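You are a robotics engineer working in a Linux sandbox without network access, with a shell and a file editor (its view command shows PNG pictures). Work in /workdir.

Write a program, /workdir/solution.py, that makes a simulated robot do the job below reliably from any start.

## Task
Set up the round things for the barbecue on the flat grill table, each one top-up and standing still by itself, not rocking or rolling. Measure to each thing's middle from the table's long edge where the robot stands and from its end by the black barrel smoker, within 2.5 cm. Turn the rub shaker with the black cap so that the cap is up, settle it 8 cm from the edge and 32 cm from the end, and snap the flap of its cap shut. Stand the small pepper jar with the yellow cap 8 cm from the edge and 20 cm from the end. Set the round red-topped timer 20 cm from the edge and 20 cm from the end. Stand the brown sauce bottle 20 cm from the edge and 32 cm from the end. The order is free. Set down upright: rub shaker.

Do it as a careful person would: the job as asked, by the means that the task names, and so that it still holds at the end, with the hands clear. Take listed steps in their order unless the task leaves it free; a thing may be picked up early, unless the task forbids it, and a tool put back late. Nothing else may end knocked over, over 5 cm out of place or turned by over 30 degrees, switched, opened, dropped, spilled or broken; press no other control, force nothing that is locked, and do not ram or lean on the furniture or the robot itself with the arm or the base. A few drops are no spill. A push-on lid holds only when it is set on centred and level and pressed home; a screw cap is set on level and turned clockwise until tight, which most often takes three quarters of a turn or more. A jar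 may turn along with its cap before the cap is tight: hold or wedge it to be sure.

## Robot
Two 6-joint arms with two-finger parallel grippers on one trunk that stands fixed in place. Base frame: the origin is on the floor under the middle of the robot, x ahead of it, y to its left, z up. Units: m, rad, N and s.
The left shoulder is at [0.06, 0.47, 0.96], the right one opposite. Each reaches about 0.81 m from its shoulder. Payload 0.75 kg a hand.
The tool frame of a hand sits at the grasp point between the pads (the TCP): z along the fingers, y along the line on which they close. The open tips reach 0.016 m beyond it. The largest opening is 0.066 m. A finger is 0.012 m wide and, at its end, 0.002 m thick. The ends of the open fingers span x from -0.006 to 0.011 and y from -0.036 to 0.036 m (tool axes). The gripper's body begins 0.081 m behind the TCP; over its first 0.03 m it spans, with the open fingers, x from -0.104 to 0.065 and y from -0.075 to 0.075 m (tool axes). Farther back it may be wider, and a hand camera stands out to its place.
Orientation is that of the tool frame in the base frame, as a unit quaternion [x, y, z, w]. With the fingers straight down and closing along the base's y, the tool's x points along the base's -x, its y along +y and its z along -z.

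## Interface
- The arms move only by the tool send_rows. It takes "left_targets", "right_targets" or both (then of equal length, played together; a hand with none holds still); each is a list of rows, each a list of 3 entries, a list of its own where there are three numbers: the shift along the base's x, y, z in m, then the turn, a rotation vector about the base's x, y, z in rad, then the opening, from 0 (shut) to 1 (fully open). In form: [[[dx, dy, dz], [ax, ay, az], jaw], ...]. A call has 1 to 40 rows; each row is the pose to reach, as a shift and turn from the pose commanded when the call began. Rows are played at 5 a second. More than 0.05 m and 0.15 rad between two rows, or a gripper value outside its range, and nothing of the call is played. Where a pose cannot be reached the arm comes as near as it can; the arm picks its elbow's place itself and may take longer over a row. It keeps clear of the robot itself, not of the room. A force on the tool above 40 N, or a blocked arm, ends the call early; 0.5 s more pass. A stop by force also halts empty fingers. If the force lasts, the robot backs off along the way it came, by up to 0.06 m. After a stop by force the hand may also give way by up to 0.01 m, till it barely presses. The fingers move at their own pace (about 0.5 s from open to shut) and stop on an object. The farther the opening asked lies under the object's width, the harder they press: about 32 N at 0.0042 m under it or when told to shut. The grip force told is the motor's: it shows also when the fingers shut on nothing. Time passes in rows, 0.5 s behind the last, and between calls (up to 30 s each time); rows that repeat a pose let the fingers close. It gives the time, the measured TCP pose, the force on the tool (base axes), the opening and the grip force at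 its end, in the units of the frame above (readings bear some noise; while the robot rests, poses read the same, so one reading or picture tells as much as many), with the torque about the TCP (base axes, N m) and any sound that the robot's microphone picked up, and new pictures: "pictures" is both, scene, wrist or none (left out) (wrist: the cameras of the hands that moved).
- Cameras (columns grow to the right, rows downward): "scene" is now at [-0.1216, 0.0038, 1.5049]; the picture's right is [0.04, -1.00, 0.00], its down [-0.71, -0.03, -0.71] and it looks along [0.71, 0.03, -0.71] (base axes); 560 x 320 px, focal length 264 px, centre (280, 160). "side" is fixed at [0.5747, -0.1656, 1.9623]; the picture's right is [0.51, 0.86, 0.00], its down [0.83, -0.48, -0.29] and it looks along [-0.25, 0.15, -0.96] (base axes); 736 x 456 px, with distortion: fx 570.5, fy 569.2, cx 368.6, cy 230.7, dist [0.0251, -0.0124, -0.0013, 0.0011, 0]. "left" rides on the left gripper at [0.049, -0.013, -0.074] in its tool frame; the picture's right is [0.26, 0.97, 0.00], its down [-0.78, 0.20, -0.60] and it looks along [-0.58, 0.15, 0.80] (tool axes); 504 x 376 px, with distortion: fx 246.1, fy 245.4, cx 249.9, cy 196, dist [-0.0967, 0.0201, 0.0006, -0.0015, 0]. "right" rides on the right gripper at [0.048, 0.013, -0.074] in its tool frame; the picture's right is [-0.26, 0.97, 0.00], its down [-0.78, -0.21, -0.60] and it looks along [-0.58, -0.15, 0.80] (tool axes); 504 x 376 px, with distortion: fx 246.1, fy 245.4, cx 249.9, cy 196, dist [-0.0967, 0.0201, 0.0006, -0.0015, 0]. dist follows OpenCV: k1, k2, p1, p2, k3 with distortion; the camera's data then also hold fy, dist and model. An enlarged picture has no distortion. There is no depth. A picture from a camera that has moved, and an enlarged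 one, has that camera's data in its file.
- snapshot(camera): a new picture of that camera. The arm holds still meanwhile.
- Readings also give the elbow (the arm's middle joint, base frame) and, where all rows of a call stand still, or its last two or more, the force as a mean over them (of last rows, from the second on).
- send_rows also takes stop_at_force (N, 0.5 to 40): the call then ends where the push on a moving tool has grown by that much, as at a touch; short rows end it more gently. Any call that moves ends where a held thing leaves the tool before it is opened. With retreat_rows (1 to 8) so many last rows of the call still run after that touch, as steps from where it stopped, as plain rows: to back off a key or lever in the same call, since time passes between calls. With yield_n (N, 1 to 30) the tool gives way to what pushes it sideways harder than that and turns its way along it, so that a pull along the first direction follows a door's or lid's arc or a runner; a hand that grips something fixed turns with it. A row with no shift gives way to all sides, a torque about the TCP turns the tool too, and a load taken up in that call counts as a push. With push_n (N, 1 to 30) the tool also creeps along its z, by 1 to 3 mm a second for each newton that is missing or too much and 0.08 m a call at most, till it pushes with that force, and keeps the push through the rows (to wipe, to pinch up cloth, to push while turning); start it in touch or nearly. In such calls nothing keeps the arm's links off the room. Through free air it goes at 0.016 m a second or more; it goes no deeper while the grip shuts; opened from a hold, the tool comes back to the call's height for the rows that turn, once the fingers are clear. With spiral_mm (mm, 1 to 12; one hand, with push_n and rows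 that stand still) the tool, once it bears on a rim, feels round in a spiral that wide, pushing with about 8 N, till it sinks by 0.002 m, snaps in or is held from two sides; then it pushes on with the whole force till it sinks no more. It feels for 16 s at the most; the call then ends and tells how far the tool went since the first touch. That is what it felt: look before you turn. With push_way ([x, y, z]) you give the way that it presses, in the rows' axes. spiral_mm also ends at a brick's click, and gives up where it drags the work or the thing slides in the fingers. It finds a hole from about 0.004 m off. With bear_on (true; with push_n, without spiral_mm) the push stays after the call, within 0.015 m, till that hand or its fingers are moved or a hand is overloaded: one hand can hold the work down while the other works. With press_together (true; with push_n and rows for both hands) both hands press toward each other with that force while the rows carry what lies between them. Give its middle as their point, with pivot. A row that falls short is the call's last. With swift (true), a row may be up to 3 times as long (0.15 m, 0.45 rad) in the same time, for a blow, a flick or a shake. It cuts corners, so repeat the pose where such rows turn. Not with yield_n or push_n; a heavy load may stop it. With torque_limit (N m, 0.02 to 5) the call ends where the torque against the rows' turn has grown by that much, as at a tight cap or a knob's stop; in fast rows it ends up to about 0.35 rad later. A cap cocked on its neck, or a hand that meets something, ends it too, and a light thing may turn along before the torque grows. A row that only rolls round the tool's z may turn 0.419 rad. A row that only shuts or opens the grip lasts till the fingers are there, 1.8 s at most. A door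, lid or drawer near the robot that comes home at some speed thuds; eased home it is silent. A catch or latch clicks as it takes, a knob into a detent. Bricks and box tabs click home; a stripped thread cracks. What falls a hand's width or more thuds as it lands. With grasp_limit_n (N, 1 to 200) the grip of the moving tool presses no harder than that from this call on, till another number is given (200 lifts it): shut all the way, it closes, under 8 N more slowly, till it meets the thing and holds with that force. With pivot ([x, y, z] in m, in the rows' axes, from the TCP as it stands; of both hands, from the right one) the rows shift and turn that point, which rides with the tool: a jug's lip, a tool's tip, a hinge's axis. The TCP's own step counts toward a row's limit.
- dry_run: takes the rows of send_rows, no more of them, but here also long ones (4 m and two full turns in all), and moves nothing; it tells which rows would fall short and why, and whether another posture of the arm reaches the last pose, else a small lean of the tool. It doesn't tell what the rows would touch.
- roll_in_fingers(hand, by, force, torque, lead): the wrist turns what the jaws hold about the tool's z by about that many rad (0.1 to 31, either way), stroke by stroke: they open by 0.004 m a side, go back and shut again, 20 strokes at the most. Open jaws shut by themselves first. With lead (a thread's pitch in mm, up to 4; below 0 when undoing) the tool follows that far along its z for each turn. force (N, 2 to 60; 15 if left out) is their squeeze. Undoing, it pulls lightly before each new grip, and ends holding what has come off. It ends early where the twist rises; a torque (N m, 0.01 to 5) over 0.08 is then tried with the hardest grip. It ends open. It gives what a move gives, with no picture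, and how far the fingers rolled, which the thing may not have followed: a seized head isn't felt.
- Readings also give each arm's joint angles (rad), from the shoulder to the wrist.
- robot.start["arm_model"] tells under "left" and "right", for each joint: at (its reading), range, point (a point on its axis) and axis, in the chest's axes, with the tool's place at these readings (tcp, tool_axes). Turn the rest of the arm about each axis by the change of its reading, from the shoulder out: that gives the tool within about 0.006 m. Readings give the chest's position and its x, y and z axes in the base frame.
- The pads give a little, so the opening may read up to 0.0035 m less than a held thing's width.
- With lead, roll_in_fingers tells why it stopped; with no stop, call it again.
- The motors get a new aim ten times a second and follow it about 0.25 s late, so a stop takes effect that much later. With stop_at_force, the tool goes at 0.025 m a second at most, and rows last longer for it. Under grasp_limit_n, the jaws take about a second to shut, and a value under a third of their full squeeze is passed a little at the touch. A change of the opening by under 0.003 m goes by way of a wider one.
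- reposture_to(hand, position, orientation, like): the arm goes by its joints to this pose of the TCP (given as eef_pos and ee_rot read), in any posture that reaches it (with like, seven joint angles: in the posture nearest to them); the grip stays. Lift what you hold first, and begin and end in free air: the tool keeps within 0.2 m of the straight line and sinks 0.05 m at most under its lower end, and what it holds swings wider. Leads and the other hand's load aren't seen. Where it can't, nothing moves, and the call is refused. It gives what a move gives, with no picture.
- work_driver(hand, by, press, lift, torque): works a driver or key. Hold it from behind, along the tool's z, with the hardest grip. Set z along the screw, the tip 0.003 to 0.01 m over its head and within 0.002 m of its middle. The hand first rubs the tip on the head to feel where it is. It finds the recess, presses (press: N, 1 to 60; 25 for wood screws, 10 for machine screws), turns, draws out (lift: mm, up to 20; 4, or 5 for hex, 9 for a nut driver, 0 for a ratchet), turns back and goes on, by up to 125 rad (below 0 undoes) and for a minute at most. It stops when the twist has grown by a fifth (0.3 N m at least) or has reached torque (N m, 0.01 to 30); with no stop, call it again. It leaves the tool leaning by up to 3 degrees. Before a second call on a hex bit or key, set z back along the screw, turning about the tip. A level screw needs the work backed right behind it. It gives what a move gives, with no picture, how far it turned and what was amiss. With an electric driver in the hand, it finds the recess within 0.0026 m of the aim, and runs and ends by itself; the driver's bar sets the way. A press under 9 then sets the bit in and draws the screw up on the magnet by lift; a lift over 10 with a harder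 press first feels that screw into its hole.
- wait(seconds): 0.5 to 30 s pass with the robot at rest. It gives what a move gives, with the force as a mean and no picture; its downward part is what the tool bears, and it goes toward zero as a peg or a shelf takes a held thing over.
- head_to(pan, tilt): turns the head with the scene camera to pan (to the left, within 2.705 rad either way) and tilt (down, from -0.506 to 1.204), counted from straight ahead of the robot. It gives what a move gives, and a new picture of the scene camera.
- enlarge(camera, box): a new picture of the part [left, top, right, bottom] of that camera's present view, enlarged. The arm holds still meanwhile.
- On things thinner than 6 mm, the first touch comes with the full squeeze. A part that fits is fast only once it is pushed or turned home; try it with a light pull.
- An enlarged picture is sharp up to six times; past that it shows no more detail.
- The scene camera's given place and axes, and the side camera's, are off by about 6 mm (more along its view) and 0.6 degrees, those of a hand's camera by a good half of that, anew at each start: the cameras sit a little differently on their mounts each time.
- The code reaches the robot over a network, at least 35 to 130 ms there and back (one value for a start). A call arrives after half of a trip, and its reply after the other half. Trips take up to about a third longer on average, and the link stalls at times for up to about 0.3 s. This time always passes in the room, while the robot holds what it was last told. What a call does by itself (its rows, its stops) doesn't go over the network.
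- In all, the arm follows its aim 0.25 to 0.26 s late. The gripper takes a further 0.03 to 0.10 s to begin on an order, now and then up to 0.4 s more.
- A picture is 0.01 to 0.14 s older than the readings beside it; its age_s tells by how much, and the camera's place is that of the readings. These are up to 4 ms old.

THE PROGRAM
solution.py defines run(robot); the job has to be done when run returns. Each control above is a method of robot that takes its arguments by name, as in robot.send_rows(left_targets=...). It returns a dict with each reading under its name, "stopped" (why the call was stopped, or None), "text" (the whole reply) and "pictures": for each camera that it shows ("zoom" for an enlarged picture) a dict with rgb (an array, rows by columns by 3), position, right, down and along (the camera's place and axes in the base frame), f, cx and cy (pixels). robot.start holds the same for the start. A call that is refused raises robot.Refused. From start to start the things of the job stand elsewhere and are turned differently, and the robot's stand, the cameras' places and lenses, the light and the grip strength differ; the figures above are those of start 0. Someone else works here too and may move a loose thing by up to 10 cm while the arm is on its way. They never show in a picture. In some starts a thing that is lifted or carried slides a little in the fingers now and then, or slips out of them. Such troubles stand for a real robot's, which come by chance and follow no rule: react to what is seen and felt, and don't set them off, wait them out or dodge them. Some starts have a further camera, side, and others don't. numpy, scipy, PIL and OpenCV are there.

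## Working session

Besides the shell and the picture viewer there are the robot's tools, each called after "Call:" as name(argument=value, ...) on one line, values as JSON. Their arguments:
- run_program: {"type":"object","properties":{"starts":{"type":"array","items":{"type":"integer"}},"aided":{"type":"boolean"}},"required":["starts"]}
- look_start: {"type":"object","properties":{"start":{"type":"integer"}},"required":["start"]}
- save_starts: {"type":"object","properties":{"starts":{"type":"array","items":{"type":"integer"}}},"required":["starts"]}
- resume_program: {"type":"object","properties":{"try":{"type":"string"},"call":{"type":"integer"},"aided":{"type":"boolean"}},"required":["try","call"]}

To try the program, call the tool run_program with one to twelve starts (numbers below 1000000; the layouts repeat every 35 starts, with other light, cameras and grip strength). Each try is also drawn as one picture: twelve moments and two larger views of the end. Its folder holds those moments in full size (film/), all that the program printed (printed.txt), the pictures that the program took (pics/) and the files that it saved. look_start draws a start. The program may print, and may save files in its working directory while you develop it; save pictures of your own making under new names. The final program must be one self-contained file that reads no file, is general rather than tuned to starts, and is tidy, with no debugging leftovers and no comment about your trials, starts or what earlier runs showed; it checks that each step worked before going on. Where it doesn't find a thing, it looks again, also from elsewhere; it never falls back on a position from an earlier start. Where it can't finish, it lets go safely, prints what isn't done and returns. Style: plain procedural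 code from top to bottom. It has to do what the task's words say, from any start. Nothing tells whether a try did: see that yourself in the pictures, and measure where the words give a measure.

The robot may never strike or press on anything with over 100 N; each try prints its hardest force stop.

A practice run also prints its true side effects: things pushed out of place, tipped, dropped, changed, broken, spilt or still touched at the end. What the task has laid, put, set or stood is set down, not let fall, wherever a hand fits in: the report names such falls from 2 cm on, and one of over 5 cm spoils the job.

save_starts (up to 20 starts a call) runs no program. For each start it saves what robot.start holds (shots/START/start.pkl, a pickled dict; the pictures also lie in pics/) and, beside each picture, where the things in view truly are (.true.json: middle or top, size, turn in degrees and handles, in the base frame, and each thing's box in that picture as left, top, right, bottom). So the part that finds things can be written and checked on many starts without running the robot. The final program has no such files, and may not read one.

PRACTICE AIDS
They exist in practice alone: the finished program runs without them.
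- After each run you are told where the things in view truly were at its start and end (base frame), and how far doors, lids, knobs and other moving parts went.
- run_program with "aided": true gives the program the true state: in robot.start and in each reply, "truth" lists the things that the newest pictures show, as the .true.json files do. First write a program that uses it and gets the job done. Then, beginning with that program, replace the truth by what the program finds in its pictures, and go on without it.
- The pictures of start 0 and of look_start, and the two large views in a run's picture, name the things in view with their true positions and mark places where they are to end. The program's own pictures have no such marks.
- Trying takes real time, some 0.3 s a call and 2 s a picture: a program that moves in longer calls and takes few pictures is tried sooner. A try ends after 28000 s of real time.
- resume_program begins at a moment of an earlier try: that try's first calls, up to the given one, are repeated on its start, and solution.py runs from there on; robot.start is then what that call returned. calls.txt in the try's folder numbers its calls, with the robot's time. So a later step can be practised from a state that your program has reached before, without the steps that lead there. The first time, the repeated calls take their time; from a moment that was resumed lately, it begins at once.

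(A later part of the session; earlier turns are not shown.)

View /workdir/dev/m.png

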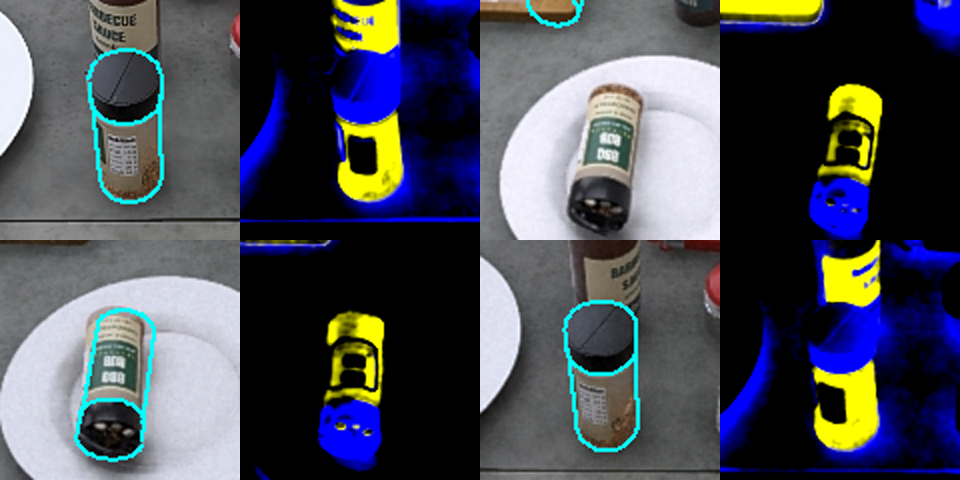

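```bash
cd /workdir/dev; wc -l p*.py; cat p1_head.py p2_vision.py
```

```text
   88 p1_head.py
  321 p2_vision.py
  164 p3_motion.py
  194 p4_plan.py
  159 p5_look.py
  124 p6_handle.py
  134 p7_flap.py
   50 p8_run.py
   19 prof.py
 1253 total
"""Stand the rub shaker, pepper jar, timer and sauce bottle on their places on the grill table.

The head camera finds the table's corner and the things, a hand camera guides each grasp, each
thing is carried low and lowered until the table bears it, and the shaker's flap is pushed shut.
Poses of things are (foot, axis): the middle of the underside and the direction towards the top.
Lengths are in metres, angles in radians.
"""
import contextlib
import itertools

import cv2
import numpy as np
from scipy.spatial.transform import Rotation

UP = np.array([0.0, 0.0, 1.0])
TABLE_Z = 0.80
RIM = 0.037  # width of the table's rim, from its edge to the dark seam

# Distance of each thing's place from the table's long edge and from its end.
PLACES = {"shaker": (0.08, 0.32), "jar": (0.08, 0.20), "timer": (0.20, 0.20), "bottle": (0.20, 0.32)}

# Each thing is a solid of revolution: height, radius, and the colour from there to the next row.
PROFILES = {
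    "shaker": [(0, 0, "tan"), (0, 0.024, "tan"), (0.003, 0.0265, "label"), (0.1135, 0.0265, "black"),
               (0.1136, 0.0275, "black"), (0.1365, 0.0275, "black"), (0.1365, 0, "black")],
    "jar": [(0, 0, "grey"), (0, 0.020, "grey"), (0.003, 0.0213, "grey"), (0.074, 0.0213, "grey"),
            (0.081, 0.017, "grey"), (0.085, 0.017, "yellow"), (0.0851, 0.0193, "yellow"),
            (0.1015, 0.0193, "yellow"), (0.103, 0.0178, "yellow"), (0.103, 0, "yellow")],
    "timer": [(0, 0, "grey"), (0, 0.029, "grey"), (0.003, 0.031, "grey"), (0.0345, 0.031, "pale"),
              (0.0495, 0.0305, "red"), (0.056, 0.0285, "red"), (0.061, 0.023, "red"),
              (0.063, 0.017, "red"), (0.063, 0, "red")],
    "bottle": [(0, 0, "brown"), (0, 0.026, "brown"), (0.005, 0.030, "brown"), (0.028, 0.030, "any"),
               (0.120, 0.030, "brown"), (0.135, 0.0295, "brown"), (0.155, 0.0265, "brown"),
               (0.169, 0.021, "cream"), (0.193, 0.021, "cream"), (0.194, 0.020, "cream"),
               (0.194, 0, "cream")],
}
COLOURS = ("red", "yellow", "brown", "cream", "black", "tan", "label", "pale", "grey", "any")
KEY_COLOUR = {"shaker": "label", "jar": "yellow", "timer": "red", "bottle": "brown"}
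# Heights on each thing's axis in front of which a colour shows from nearly any side.
TELLTALES = {"shaker": [(0.05, "label"), (0.125, "black")], "jar": [(0.093, "yellow")],
             "timer": [(0.06, "red")], "bottle": [(0.145, "brown"), (0.182, "cream")]}
HEIGHT = {name: rows[-1][0] for name, rows in PROFILES.items()}
RADIUS = {name: max(row[1] for row in rows) for name, rows in PROFILES.items()}

# Outline of one open finger as the hand camera sees it, in the tool frame; the other is its mirror.
FINGER = np.array([[0.017, 0.0533, -0.025], [0.0085, 0.0335, 0.018],
                   [-0.0013, 0.033, 0.017], [-0.0165, 0.0372, -0.025]])


# ---------------------------------------------------------------- geometry

def unit(v):
    return v / np.maximum(np.linalg.norm(v, axis=-1, keepdims=True), 1e-12)


def dot(a, b):
    return np.sum(a * b, axis=-1, keepdims=True)


def turn(vector):
    return Rotation.from_rotvec(vector).as_matrix()


def turn_between(start, end):
    """Rotation vector that takes the frame start to the frame end."""
    return Rotation.from_matrix(end @ np.swapaxes(start, -1, -2)).as_rotvec()


def heading(angle):
    return np.stack([np.cos(angle), np.sin(angle), np.zeros_like(angle)], axis=-1)


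def ramp(x, zero, one):
    return np.clip((x - zero) / (one - zero), 0, 1)


def standing(pose):
    return pose[1][2] > 0.8


def gap_to_thing(name, pose, points):
    along = dot(points - pose[0], pose[1])
    across = np.linalg.norm(points - pose[0] - along * pose[1], axis=-1)
    height = HEIGHT[name] + (0.02 if name == "shaker" else 0)
    return np.hypot(np.maximum(across - RADIUS[name], 0),
                    np.maximum(np.abs(along[..., 0] - height / 2) - height / 2, 0))


# ---------------------------------------------------------------- pictures

def colour_maps(rgb):
    """How well each pixel fits each of COLOURS, from 0 to 1."""
    hue, sat, val = cv2.split(cv2.cvtColor(cv2.GaussianBlur(rgb, (0, 0), 0.8), cv2.COLOR_RGB2HSV))
    val = val / np.clip(np.median(val) / 0.45, 0.6, 1.3)

    def tone(middle, full, none):
        return ramp(np.abs((hue - middle + 180) % 360 - 180), none, full)

    tan = tone(36, 16, 28) * ramp(sat, 0.06, 0.14) * ramp(val, 0.2, 0.35)
    green = tone(160, 25, 45) * ramp(sat, 0.15, 0.3) * ramp(val, 0.1, 0.2)
    maps = {
        "red": tone(357, 12, 22) * ramp(sat, 0.3, 0.45) * ramp(val, 0.22, 0.4),
        "yellow": tone(48, 8, 14) * ramp(sat, 0.33, 0.5) * ramp(val, 0.2, 0.35),
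        "brown": tone(6, 15, 27) * ramp(sat, 0.17, 0.33) * ramp(val, 0.8, 0.58),
        "cream": tone(43, 17, 30) * ramp(sat, 0.04, 0.12) * ramp(sat, 0.62, 0.5) * ramp(val, 0.5, 0.68),
        "black": ramp(val, 0.4, 0.24) * ramp(sat * val, 0.11, 0.06),
        "tan": tan,
        "label": np.maximum(tan, green),
        "pale": ramp(sat, 0.35, 0.2) * ramp(val, 0.25, 0.5),
        "grey": ramp(sat * val, 0.2, 0.12),
        "any": np.ones_like(val),
    }
    return np.dstack([maps[colour] for colour in COLOURS])


def balanced(view):
    """The view with the colour cast taken out, judged by the grey table below, and with its colour maps."""
    rgb = view["rgb"]
    v, u = np.mgrid[0:rgb.shape[0]:4, 0:rgb.shape[1]:4]
    rays = unit(np.dstack([u - view["centre"][0], v - view["centre"][1], 0 * u + view["f"]]) @ view["axes"])
    some = rgb[v, u]
    grey = (rays[..., 2] < -0.45) & (np.ptp(some, axis=2) < 0.3 * some.max(2)) & (np.abs(some.max(2) - 0.55) < 0.3)
    if grey.mean() > 0.03:
        rgb = rgb / np.median(some[grey] / some[grey].mean(1, keepdims=True), axis=0)
    return dict(view, rgb=rgb, colours=colour_maps(rgb))


def make_view(picture):
    """A picture without distortion, with its colour maps and its camera."""
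    centre = np.array([picture["cx"], picture["cy"]]) - 0.5
    rgb = np.asarray(picture["rgb"], np.float32) / 255
    if picture.get("dist") is not None:
        lens = np.array([[picture["f"], 0, centre[0]], [0, picture["fy"], centre[1]], [0, 0, 1]])
        ideal = lens.copy()
        ideal[1, 1] = picture["f"]
        rgb = cv2.undistort(rgb, lens, np.array(picture["dist"], float), None, ideal)
    return balanced({"rgb": rgb, "free": np.ones(rgb.shape[:2], np.uint8), "f": picture["f"], "centre": centre,
                     "eye": np.array(picture["position"], float),
                     "axes": np.array([picture["right"], picture["down"], picture["along"]], float)})


def project(view, points):
    local = (points - view["eye"]) @ view["axes"].T
    return view["centre"] + view["f"] * local[..., :2] / np.maximum(local[..., 2:], 0.01)


def lookup(view, pixels):
    """Row and column of the pixels, and whether the picture shows the room there."""
    rows, columns = view["free"].shape
    u, v = np.rint(pixels[..., 0]).astype(int), np.rint(pixels[..., 1]).astype(int)
    inside = (u > 0) & (u < columns - 1) & (v > 0) & (v < rows - 1)
    u, v = np.clip(u, 0, columns - 1), np.clip(v, 0, rows - 1)
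    return v, u, inside & (view["free"][v, u] > 0)


def sample(image, pixels):
    pixels = pixels.astype(np.float32)
    return cv2.remap(image, pixels[..., 0], pixels[..., 1], cv2.INTER_LINEAR,
                     borderMode=cv2.BORDER_REPLICATE)


def bands_of(name):
    """Heights and radii of the profile, and each band's colour, length and outward normal."""
    z, r = np.array([row[:2] for row in PROFILES[name]], float).T
    colour = np.array([COLOURS.index(row[2]) for row in PROFILES[name][:-1]])
    length = np.hypot(np.diff(z), np.diff(r))
    return z, r, colour, length, np.diff(z) / length, -np.diff(r) / length


def likeness(view, name, feet, axes):
    """How well the picture's colours fit the thing at each of these poses, from 0 to 1."""
    z, r, colour, length, radial, axial = bands_of(name)
    feet, axes = feet[:, None], axes[:, None]
    to_eye = view["eye"] - feet
    front = unit(to_eye - dot(to_eye, axes) * axes)
    side = np.cross(axes, front)
    log_score, total = np.zeros(len(feet)), np.zeros(len(feet))
    for c in set(colour) - {COLOURS.index("any")}:
        spots = [(k, t, angle) for k in np.flatnonzero((colour == c) & (length > 0.004))
                 for t in ((0.1, 0.37, 0.63, 0.9) if length[k] > 0.04 else (0.25, 0.75))
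                 for angle in ((-0.95, 0, 0.95) if radial[k] > 0.6 else (-2.3, -0.8, 0.8, 2.3))]
        k, t, angle = np.array(spots).T
        k = k.astype(int)
        level = feet + (z[k] + t * (z[k + 1] - z[k]))[:, None] * axes
        radius = (r[k] + t * (r[k + 1] - r[k]))[:, None]
        outward = np.cos(angle)[:, None] * front + np.sin(angle)[:, None] * side
        points = level + radius * outward
        normals = radial[k, None] * outward + axial[k, None] * axes
        facing = np.maximum(dot(normals, unit(view["eye"] - points))[..., 0] - 0.1, 0) * length[k] ** 0.5
        v, u, shown = lookup(view, project(view, points))
        seen = (facing * shown).sum(1)
        fit = (view["colours"][v, u, c] * facing * shown).sum(1) / (seen + 1e-9)
        key = COLOURS[c] == KEY_COLOUR[name]
        if key or COLOURS[c] in ("cream", "black"):
            beside = level + (radius.max() + 0.006) * np.sign(angle)[:, None] * side
            beyond = feet + (HEIGHT[name] + 0.008) * axes - 0.9 * radius.max() * front
            v, u, shown = lookup(view, project(view, np.hstack([beside[:, angle != 0], beyond])))
            around = (view["colours"][v, u, c] * shown).sum(1) / (shown.sum(1) + 1e-9)
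            fit *= 1 - (0.9 if key else 0.4) * around
        share = np.minimum(seen / (facing.sum(1) + 1e-9) / 0.6, 1)
        fit = fit * share + (1 - share) * (0.1 if key else 0.4)
        weight = (2 if key else 1) * np.minimum(facing.sum(1) / 0.05, 1)
        log_score += weight * np.log(fit + 0.02 if key else 0.88 * fit + 0.12)
        total += weight
    return np.exp(log_score / np.maximum(total, 1e-9))


def outline(name, foot, axis, eye):
    """The thing's visible edges: points, tangents, ways across, colours before and behind."""
    z, r, colour, length, radial, axial = bands_of(name)
    height = (eye - foot) @ axis
    front = unit(eye - foot - height * axis)
    side, distance = np.cross(axis, front), (eye - foot) @ front
    limit = (radial * r[:-1] - axial * (height - z[:-1])) / (radial * distance + 1e-12)
    nothing, edges = COLOURS.index("any"), []

    def ways(k, angle):
        outward = np.cos(angle) * front + np.sin(angle) * side
        return outward, radial[k] * axis - axial[k] * outward, radial[k] * outward + axial[k] * axis

    for k in np.flatnonzero((np.abs(limit) < 0.95) & (length > 0.003)):
        for angle in np.arccos(limit[k]) * np.array([1, -1]):
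            outward, along, normal = ways(k, angle)
            for t in np.arange(0.002, length[k], 0.003):
                edges.append((foot + z[k] * axis + r[k] * outward + t * along, along, normal,
                              colour[k], nothing))
    for j in range(1, len(z) - 1):
        convex = radial[j - 1] * axial[j] > radial[j] * axial[j - 1]
        for angle in np.arange(-np.pi, np.pi, 0.003 / r[j]):
            below, above = np.cos(angle) > limit[j - 1:j + 1]
            if below and above and colour[j - 1] != colour[j] and nothing not in colour[j - 1:j + 1]:
                k, sign, behind = j - 1, 1, colour[j]
            elif below != above and convex and not (below and j > 2 and axial[j - 1] < 0 and np.cos(angle) < 0):
                k, sign, behind = j - below, 1 if below else -1, nothing
            else:
                continue
            outward, along, normal = ways(k, angle)
            edges.append((foot + z[j] * axis + r[j] * outward, np.cross(axis, outward),
                          sign * along + 0.3 * normal * (behind == nothing), colour[k], behind))
    return [np.array(column) for column in zip(*edges)]


def edge_evidence(view, edges, pivot, reach):
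    """Search across each edge: the offsets tried, the evidence at each, and how the edges move."""
    points, tangents, across, before, behind = edges
    pixels = project(view, points)
    normals = unit(project(view, points + 1e-4 * tangents) - pixels) @ [[0, -1], [1, 0]]
    normals *= np.sign(dot(normals, project(view, points + 1e-4 * across) - pixels))
    offsets = np.arange(-2 * reach - 5, 2 * reach + 6) / 2
    lines = pixels[:, None] + offsets[:, None] * normals[:, None]
    rgb = sample(cv2.GaussianBlur(view["rgb"], (0, 0), 0.7), lines)
    step = np.linalg.norm(rgb[:, 7:-3] - rgb[:, 3:-7], axis=2)
    v, u, shown = lookup(view, lines)
    change = view["colours"][v, u, before[:, None]] - view["colours"][v, u, behind[:, None]]
    evidence = step / (step + 0.15) * (0.3 + 0.7 * np.clip(change[:, :-10] - change[:, 10:], -0.3, 1))
    evidence *= shown[:, :-10] & shown[:, 10:]
    depth = (points - view["eye"]) @ view["axes"][2]
    slope = np.hstack([normals * view["f"], -dot(normals, pixels - view["centre"])])
    shift = slope / depth[:, None] @ view["axes"]
    return offsets[5:-5], evidence, np.hstack([shift, np.cross(points - pivot, shift)]), shown[:, 2 * reach + 5]


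def edge_step(offsets, evidence, motion, moved, spread):
    """The small shift and turn that brings the edges onto their evidence, within the given spread."""
    near = evidence * np.exp(-0.5 * (offsets / offsets[-1]) ** 2)
    best = near.argmax(1)
    peak = np.clip(evidence - 0.85 * evidence[np.arange(len(best)), best, None], 0, None)
    peak *= np.abs(offsets - offsets[best, None]) <= 1.5
    found = (peak * offsets).sum(1) / (peak.sum(1) + 1e-9)
    step = np.zeros(6)
    for scale in np.maximum(offsets[-1] * np.array([1, 0.5, 0.3, 0.2, 0.2]), 0.5):
        weight = near.max(1) / (1 + ((found - motion @ step) / scale) ** 2) / scale ** 2
        step = np.linalg.solve(motion.T * weight @ motion + np.diag(spread ** -2.0),
                               motion.T * weight @ found - moved / spread ** 2)
    return step


def refine(view, name, foot, axis, spread):
    """Fit the thing's edges to the picture; gives foot, axis and the mean evidence of the edges."""
    moved, arm = np.zeros(6), 0.7 * HEIGHT[name]
    pixel = np.linalg.norm(foot + arm * axis - view["eye"]) / view["f"]
    for reach in (0.007, 0.005, 0.003, 0.002, 0.001, 0.001):
        pivot = foot + arm * axis
        offsets, evidence, motion, shown = edge_evidence(
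            view, outline(name, foot, axis, view["eye"]), pivot, int(max(reach / pixel, 2)))
        step = edge_step(offsets, evidence, motion, moved, np.array(spread))
        moved += step
        axis = turn(step[3:]) @ axis
        foot = pivot + step[:3] - arm * axis
    return foot, axis, evidence[:, np.abs(offsets) <= 1].max(1).sum() / max(shown.sum(), 0.4 * len(shown))


def best_fit(view, name, feet, axes, spread, tries, apart):
    """Refine the likeliest of these poses and give the best as (score, foot, axis)."""
    scores = np.concatenate([likeness(view, name, feet[i:i + 4000], axes[i:i + 4000])
                             for i in range(0, len(feet), 4000)])
    fits = []
    for _ in range(tries):
        i = scores.argmax()
        if fits and scores[i] < 0.5 * first:
            break
        first = first if fits else scores[i]
        foot, axis, support = refine(view, name, feet[i], axes[i], spread)
        fits.append((np.sqrt(likeness(view, name, foot[None], axis[None])[0] * support), foot, axis))
        scores[np.linalg.norm(feet - feet[i], axis=1) + 0.03 * np.linalg.norm(axes - axes[i], axis=1) < apart] = 0
    return max(fits, key=lambda fit: fit[0])


def find_on_table(view, name, low, high, lying, others):
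    """Search between the corners low and high for the thing, standing or lying, clear of the others
    and not hidden behind them."""
    spacing = 0.008 if lying else 0.004
    grid = np.mgrid[low[0]:high[0]:spacing, low[1]:high[1]:spacing].reshape(2, -1).T
    ways = heading(np.arange(0, 2 * np.pi, np.pi / 16)) if lying else UP[None]
    axes = np.tile(ways, (len(grid), 1))
    middles = np.c_[grid, np.full(len(grid), TABLE_Z + (RADIUS[name] + 0.004 if lying else HEIGHT[name] / 2))]
    feet = np.repeat(middles, len(ways), axis=0) - HEIGHT[name] / 2 * axes
    patch = int(0.015 * view["f"]) + 1
    for level, colour in TELLTALES[name]:
        v, u, shown = lookup(view, project(view, feet + level * axes))
        likely = shown & (cv2.blur(view["colours"][..., COLOURS.index(colour)], (patch, patch))[v, u] > 0.25)
        feet, axes = feet[likely], axes[likely]
    for other, pose in others.items():
        core = feet[:, None] + np.linspace(0.1, 0.9, 4)[:, None] * HEIGHT[name] * axes[:, None]
        sights = core[:, :, None] + np.arange(0, 0.25, 0.04)[:, None] * unit(view["eye"] - core)[:, :, None]
        gaps = gap_to_thing(other, pose, sights)
        clear = (gaps[..., 0].min(1) > 0.6 * RADIUS[name]) & ((gaps.min(2) > 0).sum(1) > 1)
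        feet, axes = feet[clear], axes[clear]
    if len(feet) == 0:
        return 0.0, None, None
    spread = [0.02, 0.02, 0.002, 0.02, 0.02, 0.2] if lying else [0.02, 0.02, 0.0001, 0.003, 0.003, 0.003]
    return best_fit(view, name, feet, axes, spread, 8 if lying else 4, 0.035 if lying else 0.016)


def find_near(view, name, foot, axis, reach):
    """Search a hand camera's picture around the expected pose; a lying thing keeps its height."""
    steps, free = np.linspace(-reach, reach, 13), standing((foot, axis))
    heights = np.linspace(-0.01, 0.01, 5) if free else [0]
    feet = foot + np.stack(np.meshgrid(steps, steps, heights), axis=-1).reshape(-1, 3)
    spread = [0.02, 0.02, 0.02, 0.05, 0.05, 0.05] if free else [0.02, 0.02, 0.00005, 0.0005, 0.0005, 0.05]
    return best_fit(view, name, feet, np.tile(axis, (len(feet), 1)), spread, 5, 0.01 if free else 0.007)


def finger_edges():
    """The edges of both open fingers in the tool frame, in the form that outline gives."""
    edges = []
    for mirror in (np.array([1, 1, 1]), np.array([1, -1, 1])):
        corners = FINGER * mirror
        for a, b in zip(corners, corners[1:]):
            for t in np.linspace(0.12, 0.88, 10):
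                edges.append((a + t * (b - a), unit(b - a), unit((a + b) / 2 - corners.mean(0)),
                              COLOURS.index("black"), COLOURS.index("any")))
    return [np.array(column) for column in zip(*edges)]


def fit_mount(view):
    """Correct a hand camera's place and axes, given in the tool frame, by where it sees the fingers."""
    view, edges, moved = dict(view), finger_edges(), np.zeros(6)
    for reach in (20, 14, 8, 4, 2, 2):
        offsets, evidence, motion, _ = edge_evidence(view, edges, view["eye"], reach)
        step = edge_step(offsets, evidence, motion, moved, np.array([0.004] * 3 + [0.004] * 3))
        moved += step
        view["eye"], view["axes"] = view["eye"] - step[:3], view["axes"] @ turn(step[3:])
    return view["eye"], view["axes"], evidence[:, np.abs(offsets) <= 1].max(1).mean()


def hide_fingers(view, opening):
    """Mark the fingers in a hand camera's view that is given in the tool frame."""
    for mirror in ([1, 1, 1], [1, -1, 1]):
        a, b, c, d = project(view, (FINGER - [0, FINGER[2, 1] - opening / 2, 0]) * mirror)
        shape = np.array([b + 5 * (a - b), b, c, c + 5 * (d - c)]).astype(np.int32)
        cv2.fillPoly(view["free"], [shape], 0)
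    view["free"] = cv2.erode(view["free"], np.ones((5, 5), np.uint8))


def from_above(view, image, xs, ys, height):
    """The image laid on a plane over the table, rows along x and columns along y, and where it is seen."""
    x, y = np.meshgrid(xs, ys, indexing="ij")
    pixels = project(view, np.dstack([x, y, np.full_like(x, TABLE_Z + height)]))
    return sample(image, pixels), lookup(view, pixels)[2]


def find_rim(view, starts, inward, stretch, slants):
    """Find the table's border as a fall in brightness with the dark seam one rim's width inside.

    Tries lines that lie starts along inward, turned by slants, over the given stretch across it.
    Gives the strength, a point on the border and the direction into the table.
    """
    grey, best = view["rgb"].mean(2), (0.0, None, None)
    width, along = int(round(RIM / 0.001)), np.array([inward[1], inward[0], 0.0])
    depths, spots = np.arange(starts[0] - 0.01, starts[1] + RIM + 0.01, 0.001), np.arange(*stretch, 0.004)
    for slant in slants:
        points = (depths[:, None, None] + slant * (spots - spots.mean())[:, None]) * inward
        pixels = project(view, points + spots[:, None] * along + TABLE_Z * UP)
        shown = lookup(view, pixels)[2]
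        level = np.log(sample(grey, pixels) + 0.03)
        i = np.arange(8, len(depths) - width - 8)
        seam = np.minimum(level[i + width - 6], level[i + width + 6]) - level[i + width]
        fall = level[i + 3] - level[i - 4]
        usable = shown[i] & shown[i + width]
        seam = (np.clip(seam, -0.15, 0.15) * usable).mean(1)
        fall = (np.clip(fall, -0.25, 0.25) * usable).mean(1)
        strength = np.maximum(seam, 0) * np.sqrt(np.maximum(fall, 0))
        if strength.max() > best[0]:
            point = depths[i[strength.argmax()]] * inward + spots.mean() * along + TABLE_Z * UP
            best = (strength.max(), point, unit(inward - slant * along))
    return best
```

```bash
cd /workdir/dev; cat p3_motion.py p4_plan.py
```

```text
# ---------------------------------------------------------------- the arms
# Both arms are described by the right arm's joint directions; MIRROR converts the readings.

HANDS = ("left", "right")
SHOULDER = {"left": np.array([0.06, 0.47, 0.96]), "right": np.array([0.06, -0.47, 0.96])}
MIRROR = {"left": np.array([-1, 1, 1, -1, 1, -1]), "right": np.ones(6)}
UPPER_ARM, FOREARM, WRIST_TO_TCP = np.array([0.0596, 0.0, 0.3]), 0.3, 0.2
JOINT_LOW = np.array([-2.0, -1.6, 0.45, -2.9, 0.22, -2.95])
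JOINT_HIGH = np.array([2.0, 1.15, 2.8, 2.9, 2.12, 2.95])
PARKED = np.array([0.0, -0.337, 1.585, 0.0, 1.9, 0.0])
FRICTION = np.array([0.003, 0.0155, 0.0065, 0.004, 0.005, 0.002])  # how far a moving joint trails


def euler(order, angles):
    flat = np.reshape(angles, (-1, len(order)))
    return Rotation.from_euler(order, flat).as_matrix().reshape(np.shape(angles)[:-1] + (3, 3))


def arm_pose(hand, joints):
    """TCP, tool frame and elbow for these joint angles."""
    elbow = SHOULDER[hand] + euler("ZY", joints[..., :2]) @ UPPER_ARM
    forearm = euler("ZY", np.stack([joints[..., 0], joints[..., 1] + joints[..., 2]], axis=-1))
    frame = forearm @ euler("ZYZ", joints[..., 3:])
    return elbow + FOREARM * forearm[..., 2] + WRIST_TO_TCP * frame[..., 2], frame, elbow


def joints_for(hand, tcp, frame):
    """Joint angles for these tool poses, with the elbow up and the wrist bent down."""
    wrist = tcp - WRIST_TO_TCP * frame[..., 2] - SHOULDER[hand]
    upper, crook = np.linalg.norm(UPPER_ARM), np.arctan2(UPPER_ARM[0], UPPER_ARM[2])
    bend = np.arccos(np.clip((dot(wrist, wrist)[..., 0] - upper ** 2 - FOREARM ** 2)
                             / (2 * upper * FOREARM), -1, 1))
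    swing = np.arctan2(wrist[..., 1], wrist[..., 0])
    lean = (np.arctan2(np.hypot(wrist[..., 0], wrist[..., 1]), wrist[..., 2])
            - np.arctan2(FOREARM * np.sin(bend), upper + FOREARM * np.cos(bend)))
    m = np.swapaxes(euler("ZY", np.stack([swing, lean + bend], axis=-1)), -1, -2) @ frame
    return np.stack([swing, lean - crook, bend + crook, np.arctan2(m[..., 1, 2], m[..., 0, 2]),
                     np.arccos(np.clip(m[..., 2, 2], -1, 1)), np.arctan2(m[..., 2, 1], -m[..., 2, 0])], axis=-1)


def read_pose(state, hand):
    reply = state["reply"]
    return np.array(reply[hand + "_eef_pos"]), Rotation.from_quat(reply[hand + "_ee_rot"]).as_matrix()


def read_joints(state, hand):
    return np.delete(state["reply"][hand + "_joint angles"], 2) * MIRROR[hand]


def send_poses(robot, state, hand, tcps, frames):
    """Play tool poses as rows, the first being the pose commanded now; tells whether all were played."""
    poses = [(tcps[0], frames[0])]
    for tcp, frame in zip(tcps[1:], frames[1:]):
        last, shift, spin = poses[-1], tcp - poses[-1][0], turn_between(poses[-1][1], frame)
        count = int(max(np.linalg.norm(shift) / 0.045, np.linalg.norm(spin) / 0.14)) + 1
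        poses += [(last[0] + shift * t, turn(spin * t) @ last[1]) for t in np.arange(1, count + 1) / count]
    while len(poses) > 1:
        rows = [[(tcp - poses[0][0]).tolist(), turn_between(poses[0][1], frame).tolist(), state["jaw"][hand]]
                for tcp, frame in poses[1:41]]
        rows = list(itertools.takewhile(lambda row: np.linalg.norm(row[1]) < 2.8, rows))
        state["reply"] = robot.send_rows(**{hand + "_targets": rows})
        state["heard"] += "".join(line for line in state["reply"]["text"].splitlines() if line.startswith("heard"))
        if state["reply"]["stopped"]:
            return False
        poses = poses[len(rows):]
    return True


def play_path(robot, state, hand, path, pace):
    """Play these joint angles, at most pace a row and slower at long reach, leading each joint by its friction."""
    path = np.vstack([read_joints(state, hand), path])
    tcps, frames, _ = arm_pose(hand, path)
    effort = np.max([np.linalg.norm(np.diff(tcps, axis=0), axis=1) / pace,
                     np.linalg.norm(turn_between(frames[:-1], frames[1:]), axis=1) / min(4.5 * pace, 0.12),
                     np.abs(np.diff(path, axis=0)).max(1) / (0.025 + 0.135 * ramp(path[1:, 2], 1.05, 1.7))], axis=0)
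    progress = np.concatenate([[0], np.cumsum(effort + 1e-6)])
    count = int(progress[-1]) + 3
    row = np.arange(count)
    times = np.concatenate([[0], np.cumsum(np.minimum(np.minimum(row + 1, count - row) / 3, 1))])
    times = np.append(times, times[-1]) * progress[-1] / times[-1]
    path = np.stack([np.interp(times, progress, joint) for joint in path.T], axis=1)
    leads = [state["lead"][hand]]
    for step in np.diff(path, axis=0):
        leads.append(np.clip(leads[-1] + 6 * step, -FRICTION, FRICTION))
    played = send_poses(robot, state, hand, *arm_pose(hand, path + leads)[:2])
    moved = read_joints(state, hand) - path[0]
    stuck = np.clip(leads[-1] + path[-1] - path[0], -FRICTION, FRICTION)
    nudged = np.where(np.abs(moved) > 0.0015, np.sign(moved) * FRICTION, stuck)
    state["lead"][hand] = played * np.where(np.ptp(path, axis=0) < FRICTION, nudged, leads[-1])
    return played


def follow(robot, state, hand, path, pace):
    """Move through these joint angles. Friction alone can trip the force stop, so go on slower after one."""
    for _ in range(3):
        if play_path(robot, state, hand, path, pace):
            return True
        if "force" not in state["reply"]["stopped"]:
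            break
        path, pace = path[np.abs(path - read_joints(state, hand)).sum(1).argmin():], pace / 2
    return False


def straight(hand, tcp, frame, end_tcp, end_frame, count=10):
    """Joint angles along the straight line between two tool poses, without the first."""
    t = np.linspace(0, 1, count + 1)[1:, None]
    return joints_for(hand, tcp + t * (end_tcp - tcp), turn(t * turn_between(frame, end_frame)) @ frame)


def move_to(robot, state, hand, tcp, frame, pace=0.02, within=None):
    """Move straight to a pose; with within, go on until the reading lies that near."""
    for _ in range(3):
        if not follow(robot, state, hand, straight(hand, *read_pose(state, hand), tcp, frame), pace):
            return False
        if within is None or np.linalg.norm(read_pose(state, hand)[0] - tcp) < within:
            break
    return np.linalg.norm(read_pose(state, hand)[0] - tcp) < 0.03


def set_jaw(robot, state, hand, jaw, rows=2):
    """Open or shut the fingers evenly over so many rows; gives the opening read."""
    steps = list(np.linspace(state["jaw"][hand], jaw, rows + 1)[1:]) + [jaw, jaw]
    state["reply"] = robot.send_rows(**{hand + "_targets": [[[0, 0, 0], [0, 0, 0], float(s)] for s in steps]})
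    state["jaw"][hand] = jaw
    return state["reply"][hand + "_width"]


def overhead(hand, tcp, frame):
    """Joint angles that hold the hand as it is, high above the table and drawn in if need be."""
    inward = unit((SHOULDER[hand] - tcp + WRIST_TO_TCP * frame[:, 2]) * [1, 1, 0])
    top = np.array([tcp[0], tcp[1], max(tcp[2], TABLE_Z + 0.29)])
    joints = joints_for(hand, top + np.arange(0, 0.2, 0.01)[:, None] * inward, frame)
    return joints[np.argmax(joints[:, 2] > 1.15)]


def swing(start, end):
    """Joint angles on the way between two postures, leaning back halfway to stay high."""
    t = np.linspace(0, 1, 25)[1:, None]
    return start + t * (end - start) - np.sin(np.pi * t) * [0, min(0.25, np.abs(end - start).max() / 4), 0, 0, 0, 0]


def way_down(hand, tcp, frame):
    """Joint angles from overhead down to this pose."""
    top = overhead(hand, tcp, frame)
    return np.vstack([top, straight(hand, arm_pose(hand, top)[0], frame, tcp, frame)])


def way_up(state, hand):
    return way_down(hand, *read_pose(state, hand))[-2::-1]


def reach_for(robot, state, hand, tcp, frame):
    """Go up, over the things and down to this pose."""
    up, down = way_up(state, hand), way_down(hand, tcp, frame)
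    return follow(robot, state, hand, np.vstack([up, swing(up[-1], down[0]), down[1:]]), 0.035)


def park(robot, state, hand):
    """Take the hand up and out of the head camera's way."""
    if np.abs(read_joints(state, hand) - PARKED).max() > 0.15:
        up = way_up(state, hand)
        follow(robot, state, hand, np.vstack([up, swing(up[-1], PARKED)]), 0.035)


# ---------------------------------------------------------------- planning

# Height on the thing's axis at which it is held, and the fingers' slants that suit it.
GRIP = {"shaker": 0.072, "jar": 0.060, "timer": 0.026, "bottle": 0.156}
SLANTS = {"shaker": (0.55, 0.4, 0.7), "jar": (0.85, 0.7, 1.0, 0.55, 1.15),
          "timer": (0.95, 0.8, 1.1, 1.25, 0.68), "bottle": (0.65, 0.5, 0.8, 0.35, 0.2)}
LYING_GRIP = {**GRIP, "bottle": 0.1}
LYING_SLANTS = (0.4, 0.25, 0.1, 0.55, 0.7)
LOOKS = (0.14, 0.08, 0.047)  # distances before the grasp at which the hand camera looks
BACK_OFF = 0.065
MAP_MARGIN, MAP_CELL, MAP_SIZE = 0.1, 0.004, (220, 260)  # the grid on which clutter is noted

# Balls that cover the open hand: x, y, z in the tool frame and radius. The fingers come first.
FINGER_BALLS = [(x, y * side, z, r) for side in (1, -1) for x, y, z, r in (
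    (0.003, 0.035, 0.011, 0.006), (0.002, 0.040, -0.005, 0.011),
    (0.0, 0.046, -0.026, 0.018), (0.0, 0.053, -0.052, 0.024))]
BODY_BALLS = [(0, y, -0.1, 0.028) for y in (-0.055, -0.02, 0.02, 0.055)] + [
    (0, 0.056, -0.078, 0.025), (0, -0.056, -0.078, 0.025), (0.05, 0.011, -0.08, 0.016),
    (0.05, -0.011, -0.08, 0.016), (-0.045, 0, -0.115, 0.025), (-0.078, 0, -0.108, 0.032),
    (0, 0, -0.145, 0.035), (0, 0, -0.2, 0.035)]
HAND_BALLS = np.array(FINGER_BALLS + BODY_BALLS)


def gap_to_clutter(table, points):
    """Distance to whatever else is on the table."""
    cells = np.rint((points[..., :2] - table["corner"][:2] + MAP_MARGIN) / MAP_CELL).astype(int)
    i, j = np.moveaxis(np.clip(cells, 0, np.array(MAP_SIZE) - 1), -1, 0)
    return np.min([np.hypot(gaps[i, j], np.maximum(points[..., 2] - TABLE_Z - height, 0))
                   for height, gaps in table["clutter"].items()], axis=0)


def crowding(gaps, wanted, least):
    """Cost of the narrowest gap in each path: none beyond wanted, endless under least."""
    gap = gaps.reshape(len(gaps), -1).min(1)
    return np.where(gap < least, np.inf, (np.maximum(wanted - gap, 0) / wanted) ** 2)


def path_cost(table, things, hand, paths, own=None, load=None):
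    """How awkward or crowded each path of joint angles is. The fingers may touch the thing own;
    load holds the balls of a carried thing."""
    tcps, frames, elbows = arm_pose(hand, paths)
    balls = HAND_BALLS if load is None else np.vstack([HAND_BALLS, load])
    wrists = tcps - WRIST_TO_TCP * frames[..., 2]
    forearm = wrists[:, :, None] + np.array([0.17, 0.34, 0.5])[:, None] * (elbows - wrists)[:, :, None]
    points = np.concatenate([tcps[:, :, None] + balls[:, :3] @ np.swapaxes(frames, -1, -2), forearm], axis=2)
    radii = np.append(balls[:, 3], [0.037] * 3)
    cost = np.zeros(len(paths))
    for name, pose in things.items():
        gaps = gap_to_thing(name, pose, points) - radii
        if name == own:
            cost += crowding(gaps[..., len(FINGER_BALLS):], 0.012, 0.002)
        else:
            cost += 6 * crowding(gaps, 0.03, 0.003)
    heights = points[..., 2] - TABLE_Z
    cost += crowding(heights - radii, 0.008, 0.002)
    cost += crowding(gap_to_clutter(table, points) - radii, 0.012, -np.inf)
    cost += 3 * crowding(np.maximum(points[..., 0] - 0.19, heights - 0.033) - radii, 0.04, 0.026)
    cost += crowding(np.minimum(paths - JOINT_LOW, JOINT_HIGH - paths), 0.15, 0) * 0.6
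    cost += 8 * crowding(paths[..., 2] - JOINT_LOW[2], 0.7, 0)  # a straight elbow's friction trips the force stop
    cost += crowding(1 - np.abs(np.diff(paths, axis=1)), 0.5, 0)
    return cost + 0.05 * np.abs(paths[..., 3]).max(1)


def grasp_frames(axis, ways, slant, flip):
    """Tool frames that come at an axis along ways, slanted towards the thing's foot."""
    z = np.cos(slant) * ways - np.sin(slant) * axis
    y = flip * np.cross(axis, ways)
    return np.stack([np.cross(y, z), y, z], axis=-1)


def backing_paths(hand, tcp, frames, distance):
    """For each frame, the joint angles from tcp back along the fingers, and a little way up."""
    backs = np.linspace(0, distance, 6)[:, None]
    tcps = np.concatenate([tcp - backs * frames[:, None, :, 2],
                           tcp - distance * frames[:, None, :, 2] + 0.04 * UP], axis=1)
    return joints_for(hand, tcps, frames[:, None])


def load_balls(name, foot, axis):
    """Small balls around a held thing whose foot and axis are given in the tool frame."""
    across = unit(np.cross(axis, [0, 1, 0]))
    angles = np.arange(8)[:, None] * np.pi / 4
    ring = RADIUS[name] * (np.cos(angles) * across + np.sin(angles) * np.cross(axis, across))
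    points = (foot + np.linspace(0, HEIGHT[name], 4)[:, None, None] * axis + ring).reshape(-1, 3)
    return np.c_[points, np.zeros(len(points))]


def plan_carry(table, others, hand, load, start, end):
    """The cheapest low way between two tool poses for a held thing: (cost, joint angles)."""
    t = np.linspace(0, 1, 21)[:, None]
    frames = turn(t * turn_between(start[1], end[1])) @ start[1]
    hang = -(frames[:, 2] @ load[:, :3].T).min(1)
    aside = unit(np.cross(UP, end[0] - start[0]))
    options = list(itertools.product((0.025, 0.042, 0.08, 0.125, 0.165, 0.22), (0, -0.05, 0.05, -0.1, 0.1, -0.16, 0.16)))
    paths = []
    for lift, bow in options:
        tcps = start[0] + t * (end[0] - start[0]) + bow * np.sin(np.pi * t) * aside
        tcps[:, 2] = TABLE_Z + lift + hang
        paths.append(joints_for(hand, tcps, frames))
    costs = path_cost(table, others, hand, np.array(paths), load=load)
    costs += [8 * lift + 2 * (lift > 0.05) + 2 * abs(bow) for lift, bow in options]
    return costs.min(), paths[costs.argmin()]


def plan_move(table, things, name, spot):
    """The cheapest way to stand a thing on spot, or None."""
    foot, axis = things[name]
    others = {other: pose for other, pose in things.items() if other != name}
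    around = heading(np.arange(0, 2 * np.pi, np.pi / 18))
    if standing(things[name]):
        level, ways, slants, flips, bias = GRIP[name], around, SLANTS[name], (1,), np.zeros(len(around))
    else:
        rolls = np.array([0, -0.2, 0.2, -0.4, 0.4])
        ways = turn(rolls[:, None] * axis) @ unit(axis * axis[2] - UP)
        level, slants, flips, bias = LYING_GRIP[name], LYING_SLANTS, (1, -1), 3 * rolls ** 2
    start, end = foot + level * axis, spot + level * UP
    pairs = []
    for hand, slant, flip in itertools.product(HANDS, slants, flips):
        picks, puts = grasp_frames(axis, ways, slant, flip), grasp_frames(UP, around, slant, flip)
        pick_costs = path_cost(table, things, hand, backing_paths(hand, start, picks, LOOKS[0]), name) + bias
        for tried in table["failed"]:
            if tried["hand"] == hand and np.linalg.norm(tried["start"] - start) < 0.015:
                pick_costs += 1.5 * (picks[:, :, 2] @ tried["pick"][:, 2] > 0.96)
        if np.isinf(pick_costs.min()):
            continue
        put_costs = path_cost(table, {**others, name: (spot, UP)}, hand,
                              backing_paths(hand, end, puts, BACK_OFF), name)
        twist = np.arccos(np.clip(ways @ around.T, -1, 1))
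        costs = pick_costs[:, None] + put_costs + 0.1 * twist + 0.6 * abs(slant - slants[0])
        pairs += [(costs[i, j], hand, picks[i], puts[j])
                  for i in np.argsort(costs.min(1))[:3] for j in np.argsort(costs[i])[:3]]
    best = None
    for cost, hand, pick, put in sorted(pairs, key=lambda pair: pair[0])[:30]:
        if cost + 0.25 >= (best["cost"] if best else np.inf):
            break
        load = load_balls(name, pick.T @ (foot - start), pick.T @ axis)
        cost += plan_carry(table, others, hand, load, (start, pick), (end, put))[0]
        cost += path_cost(table, things, hand, way_down(hand, start - LOOKS[0] * pick[:, 2], pick)[None])[0]
        if cost < (best["cost"] if best else np.inf):
            best = {"cost": cost, "name": name, "hand": hand, "level": level, "start": start, "spot": spot,
                    "pick": pick, "put": put}
    return best


def place_of(table, name):
    from_edge, from_end = PLACES[name]
    return table["corner"] + from_edge * table["inward"] + from_end * table["lengthwise"]


def is_free(things, name, spot, room):
    return all(gap_to_thing(other, pose, spot + 0.02 * UP) > RADIUS[name] + room
               for other, pose in things.items() if other != name)


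def plan_order(table, things, names):
    """The first move of the cheapest order for these things, or None if none can go to its place."""
    known = {}

    def cheapest(done):
        if done not in known:
            scene = {**things, **{name: (place_of(table, name), UP) for name in done}}
            known[done] = (20.0 * (len(names) - len(done)), None)
            for name in names:
                if name in done or not is_free(scene, name, place_of(table, name), 0.012):
                    continue
                move = plan_move(table, scene, name, place_of(table, name))
                if move and move["cost"] + cheapest(done | {name})[0] < known[done][0] - 0.1:
                    known[done] = (move["cost"] + cheapest(done | {name})[0], move)
                    if known[done][0] < 1.3 * (len(names) - len(done)):
                        break
        return known[done]

    return cheapest(frozenset())[1]


def plan_aside(table, things, names):
    """A move to a bare spot from which one of the things can then reach its place, or None."""
    spots = [table["corner"] + a * table["inward"] + b * table["lengthwise"]
             for a in np.arange(0.08, 0.42, 0.055) for b in np.arange(0.09, 0.6, 0.055)]
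    moves = []
    for name, spot in itertools.product(names, spots):
        taken = {other: (place_of(table, other), UP) for other in PLACES}
        if (gap_to_clutter(table, spot) < RADIUS[name] + 0.015 or np.linalg.norm(spot - things[name][0]) < 0.05
                or not is_free(things, name, spot, 0.04) or not is_free(taken, name, spot, 0.02)):
            continue
        move = plan_move(table, things, name, spot)
        onward = move and plan_order(table, {**things, name: (spot, UP)}, names)
        if onward:
            moves.append((move["cost"] + onward["cost"], move))
            if moves[-1][0] < 3 or len(moves) > 5:
                break
    return min(moves, key=lambda pair: pair[0])[1] if moves else None
```

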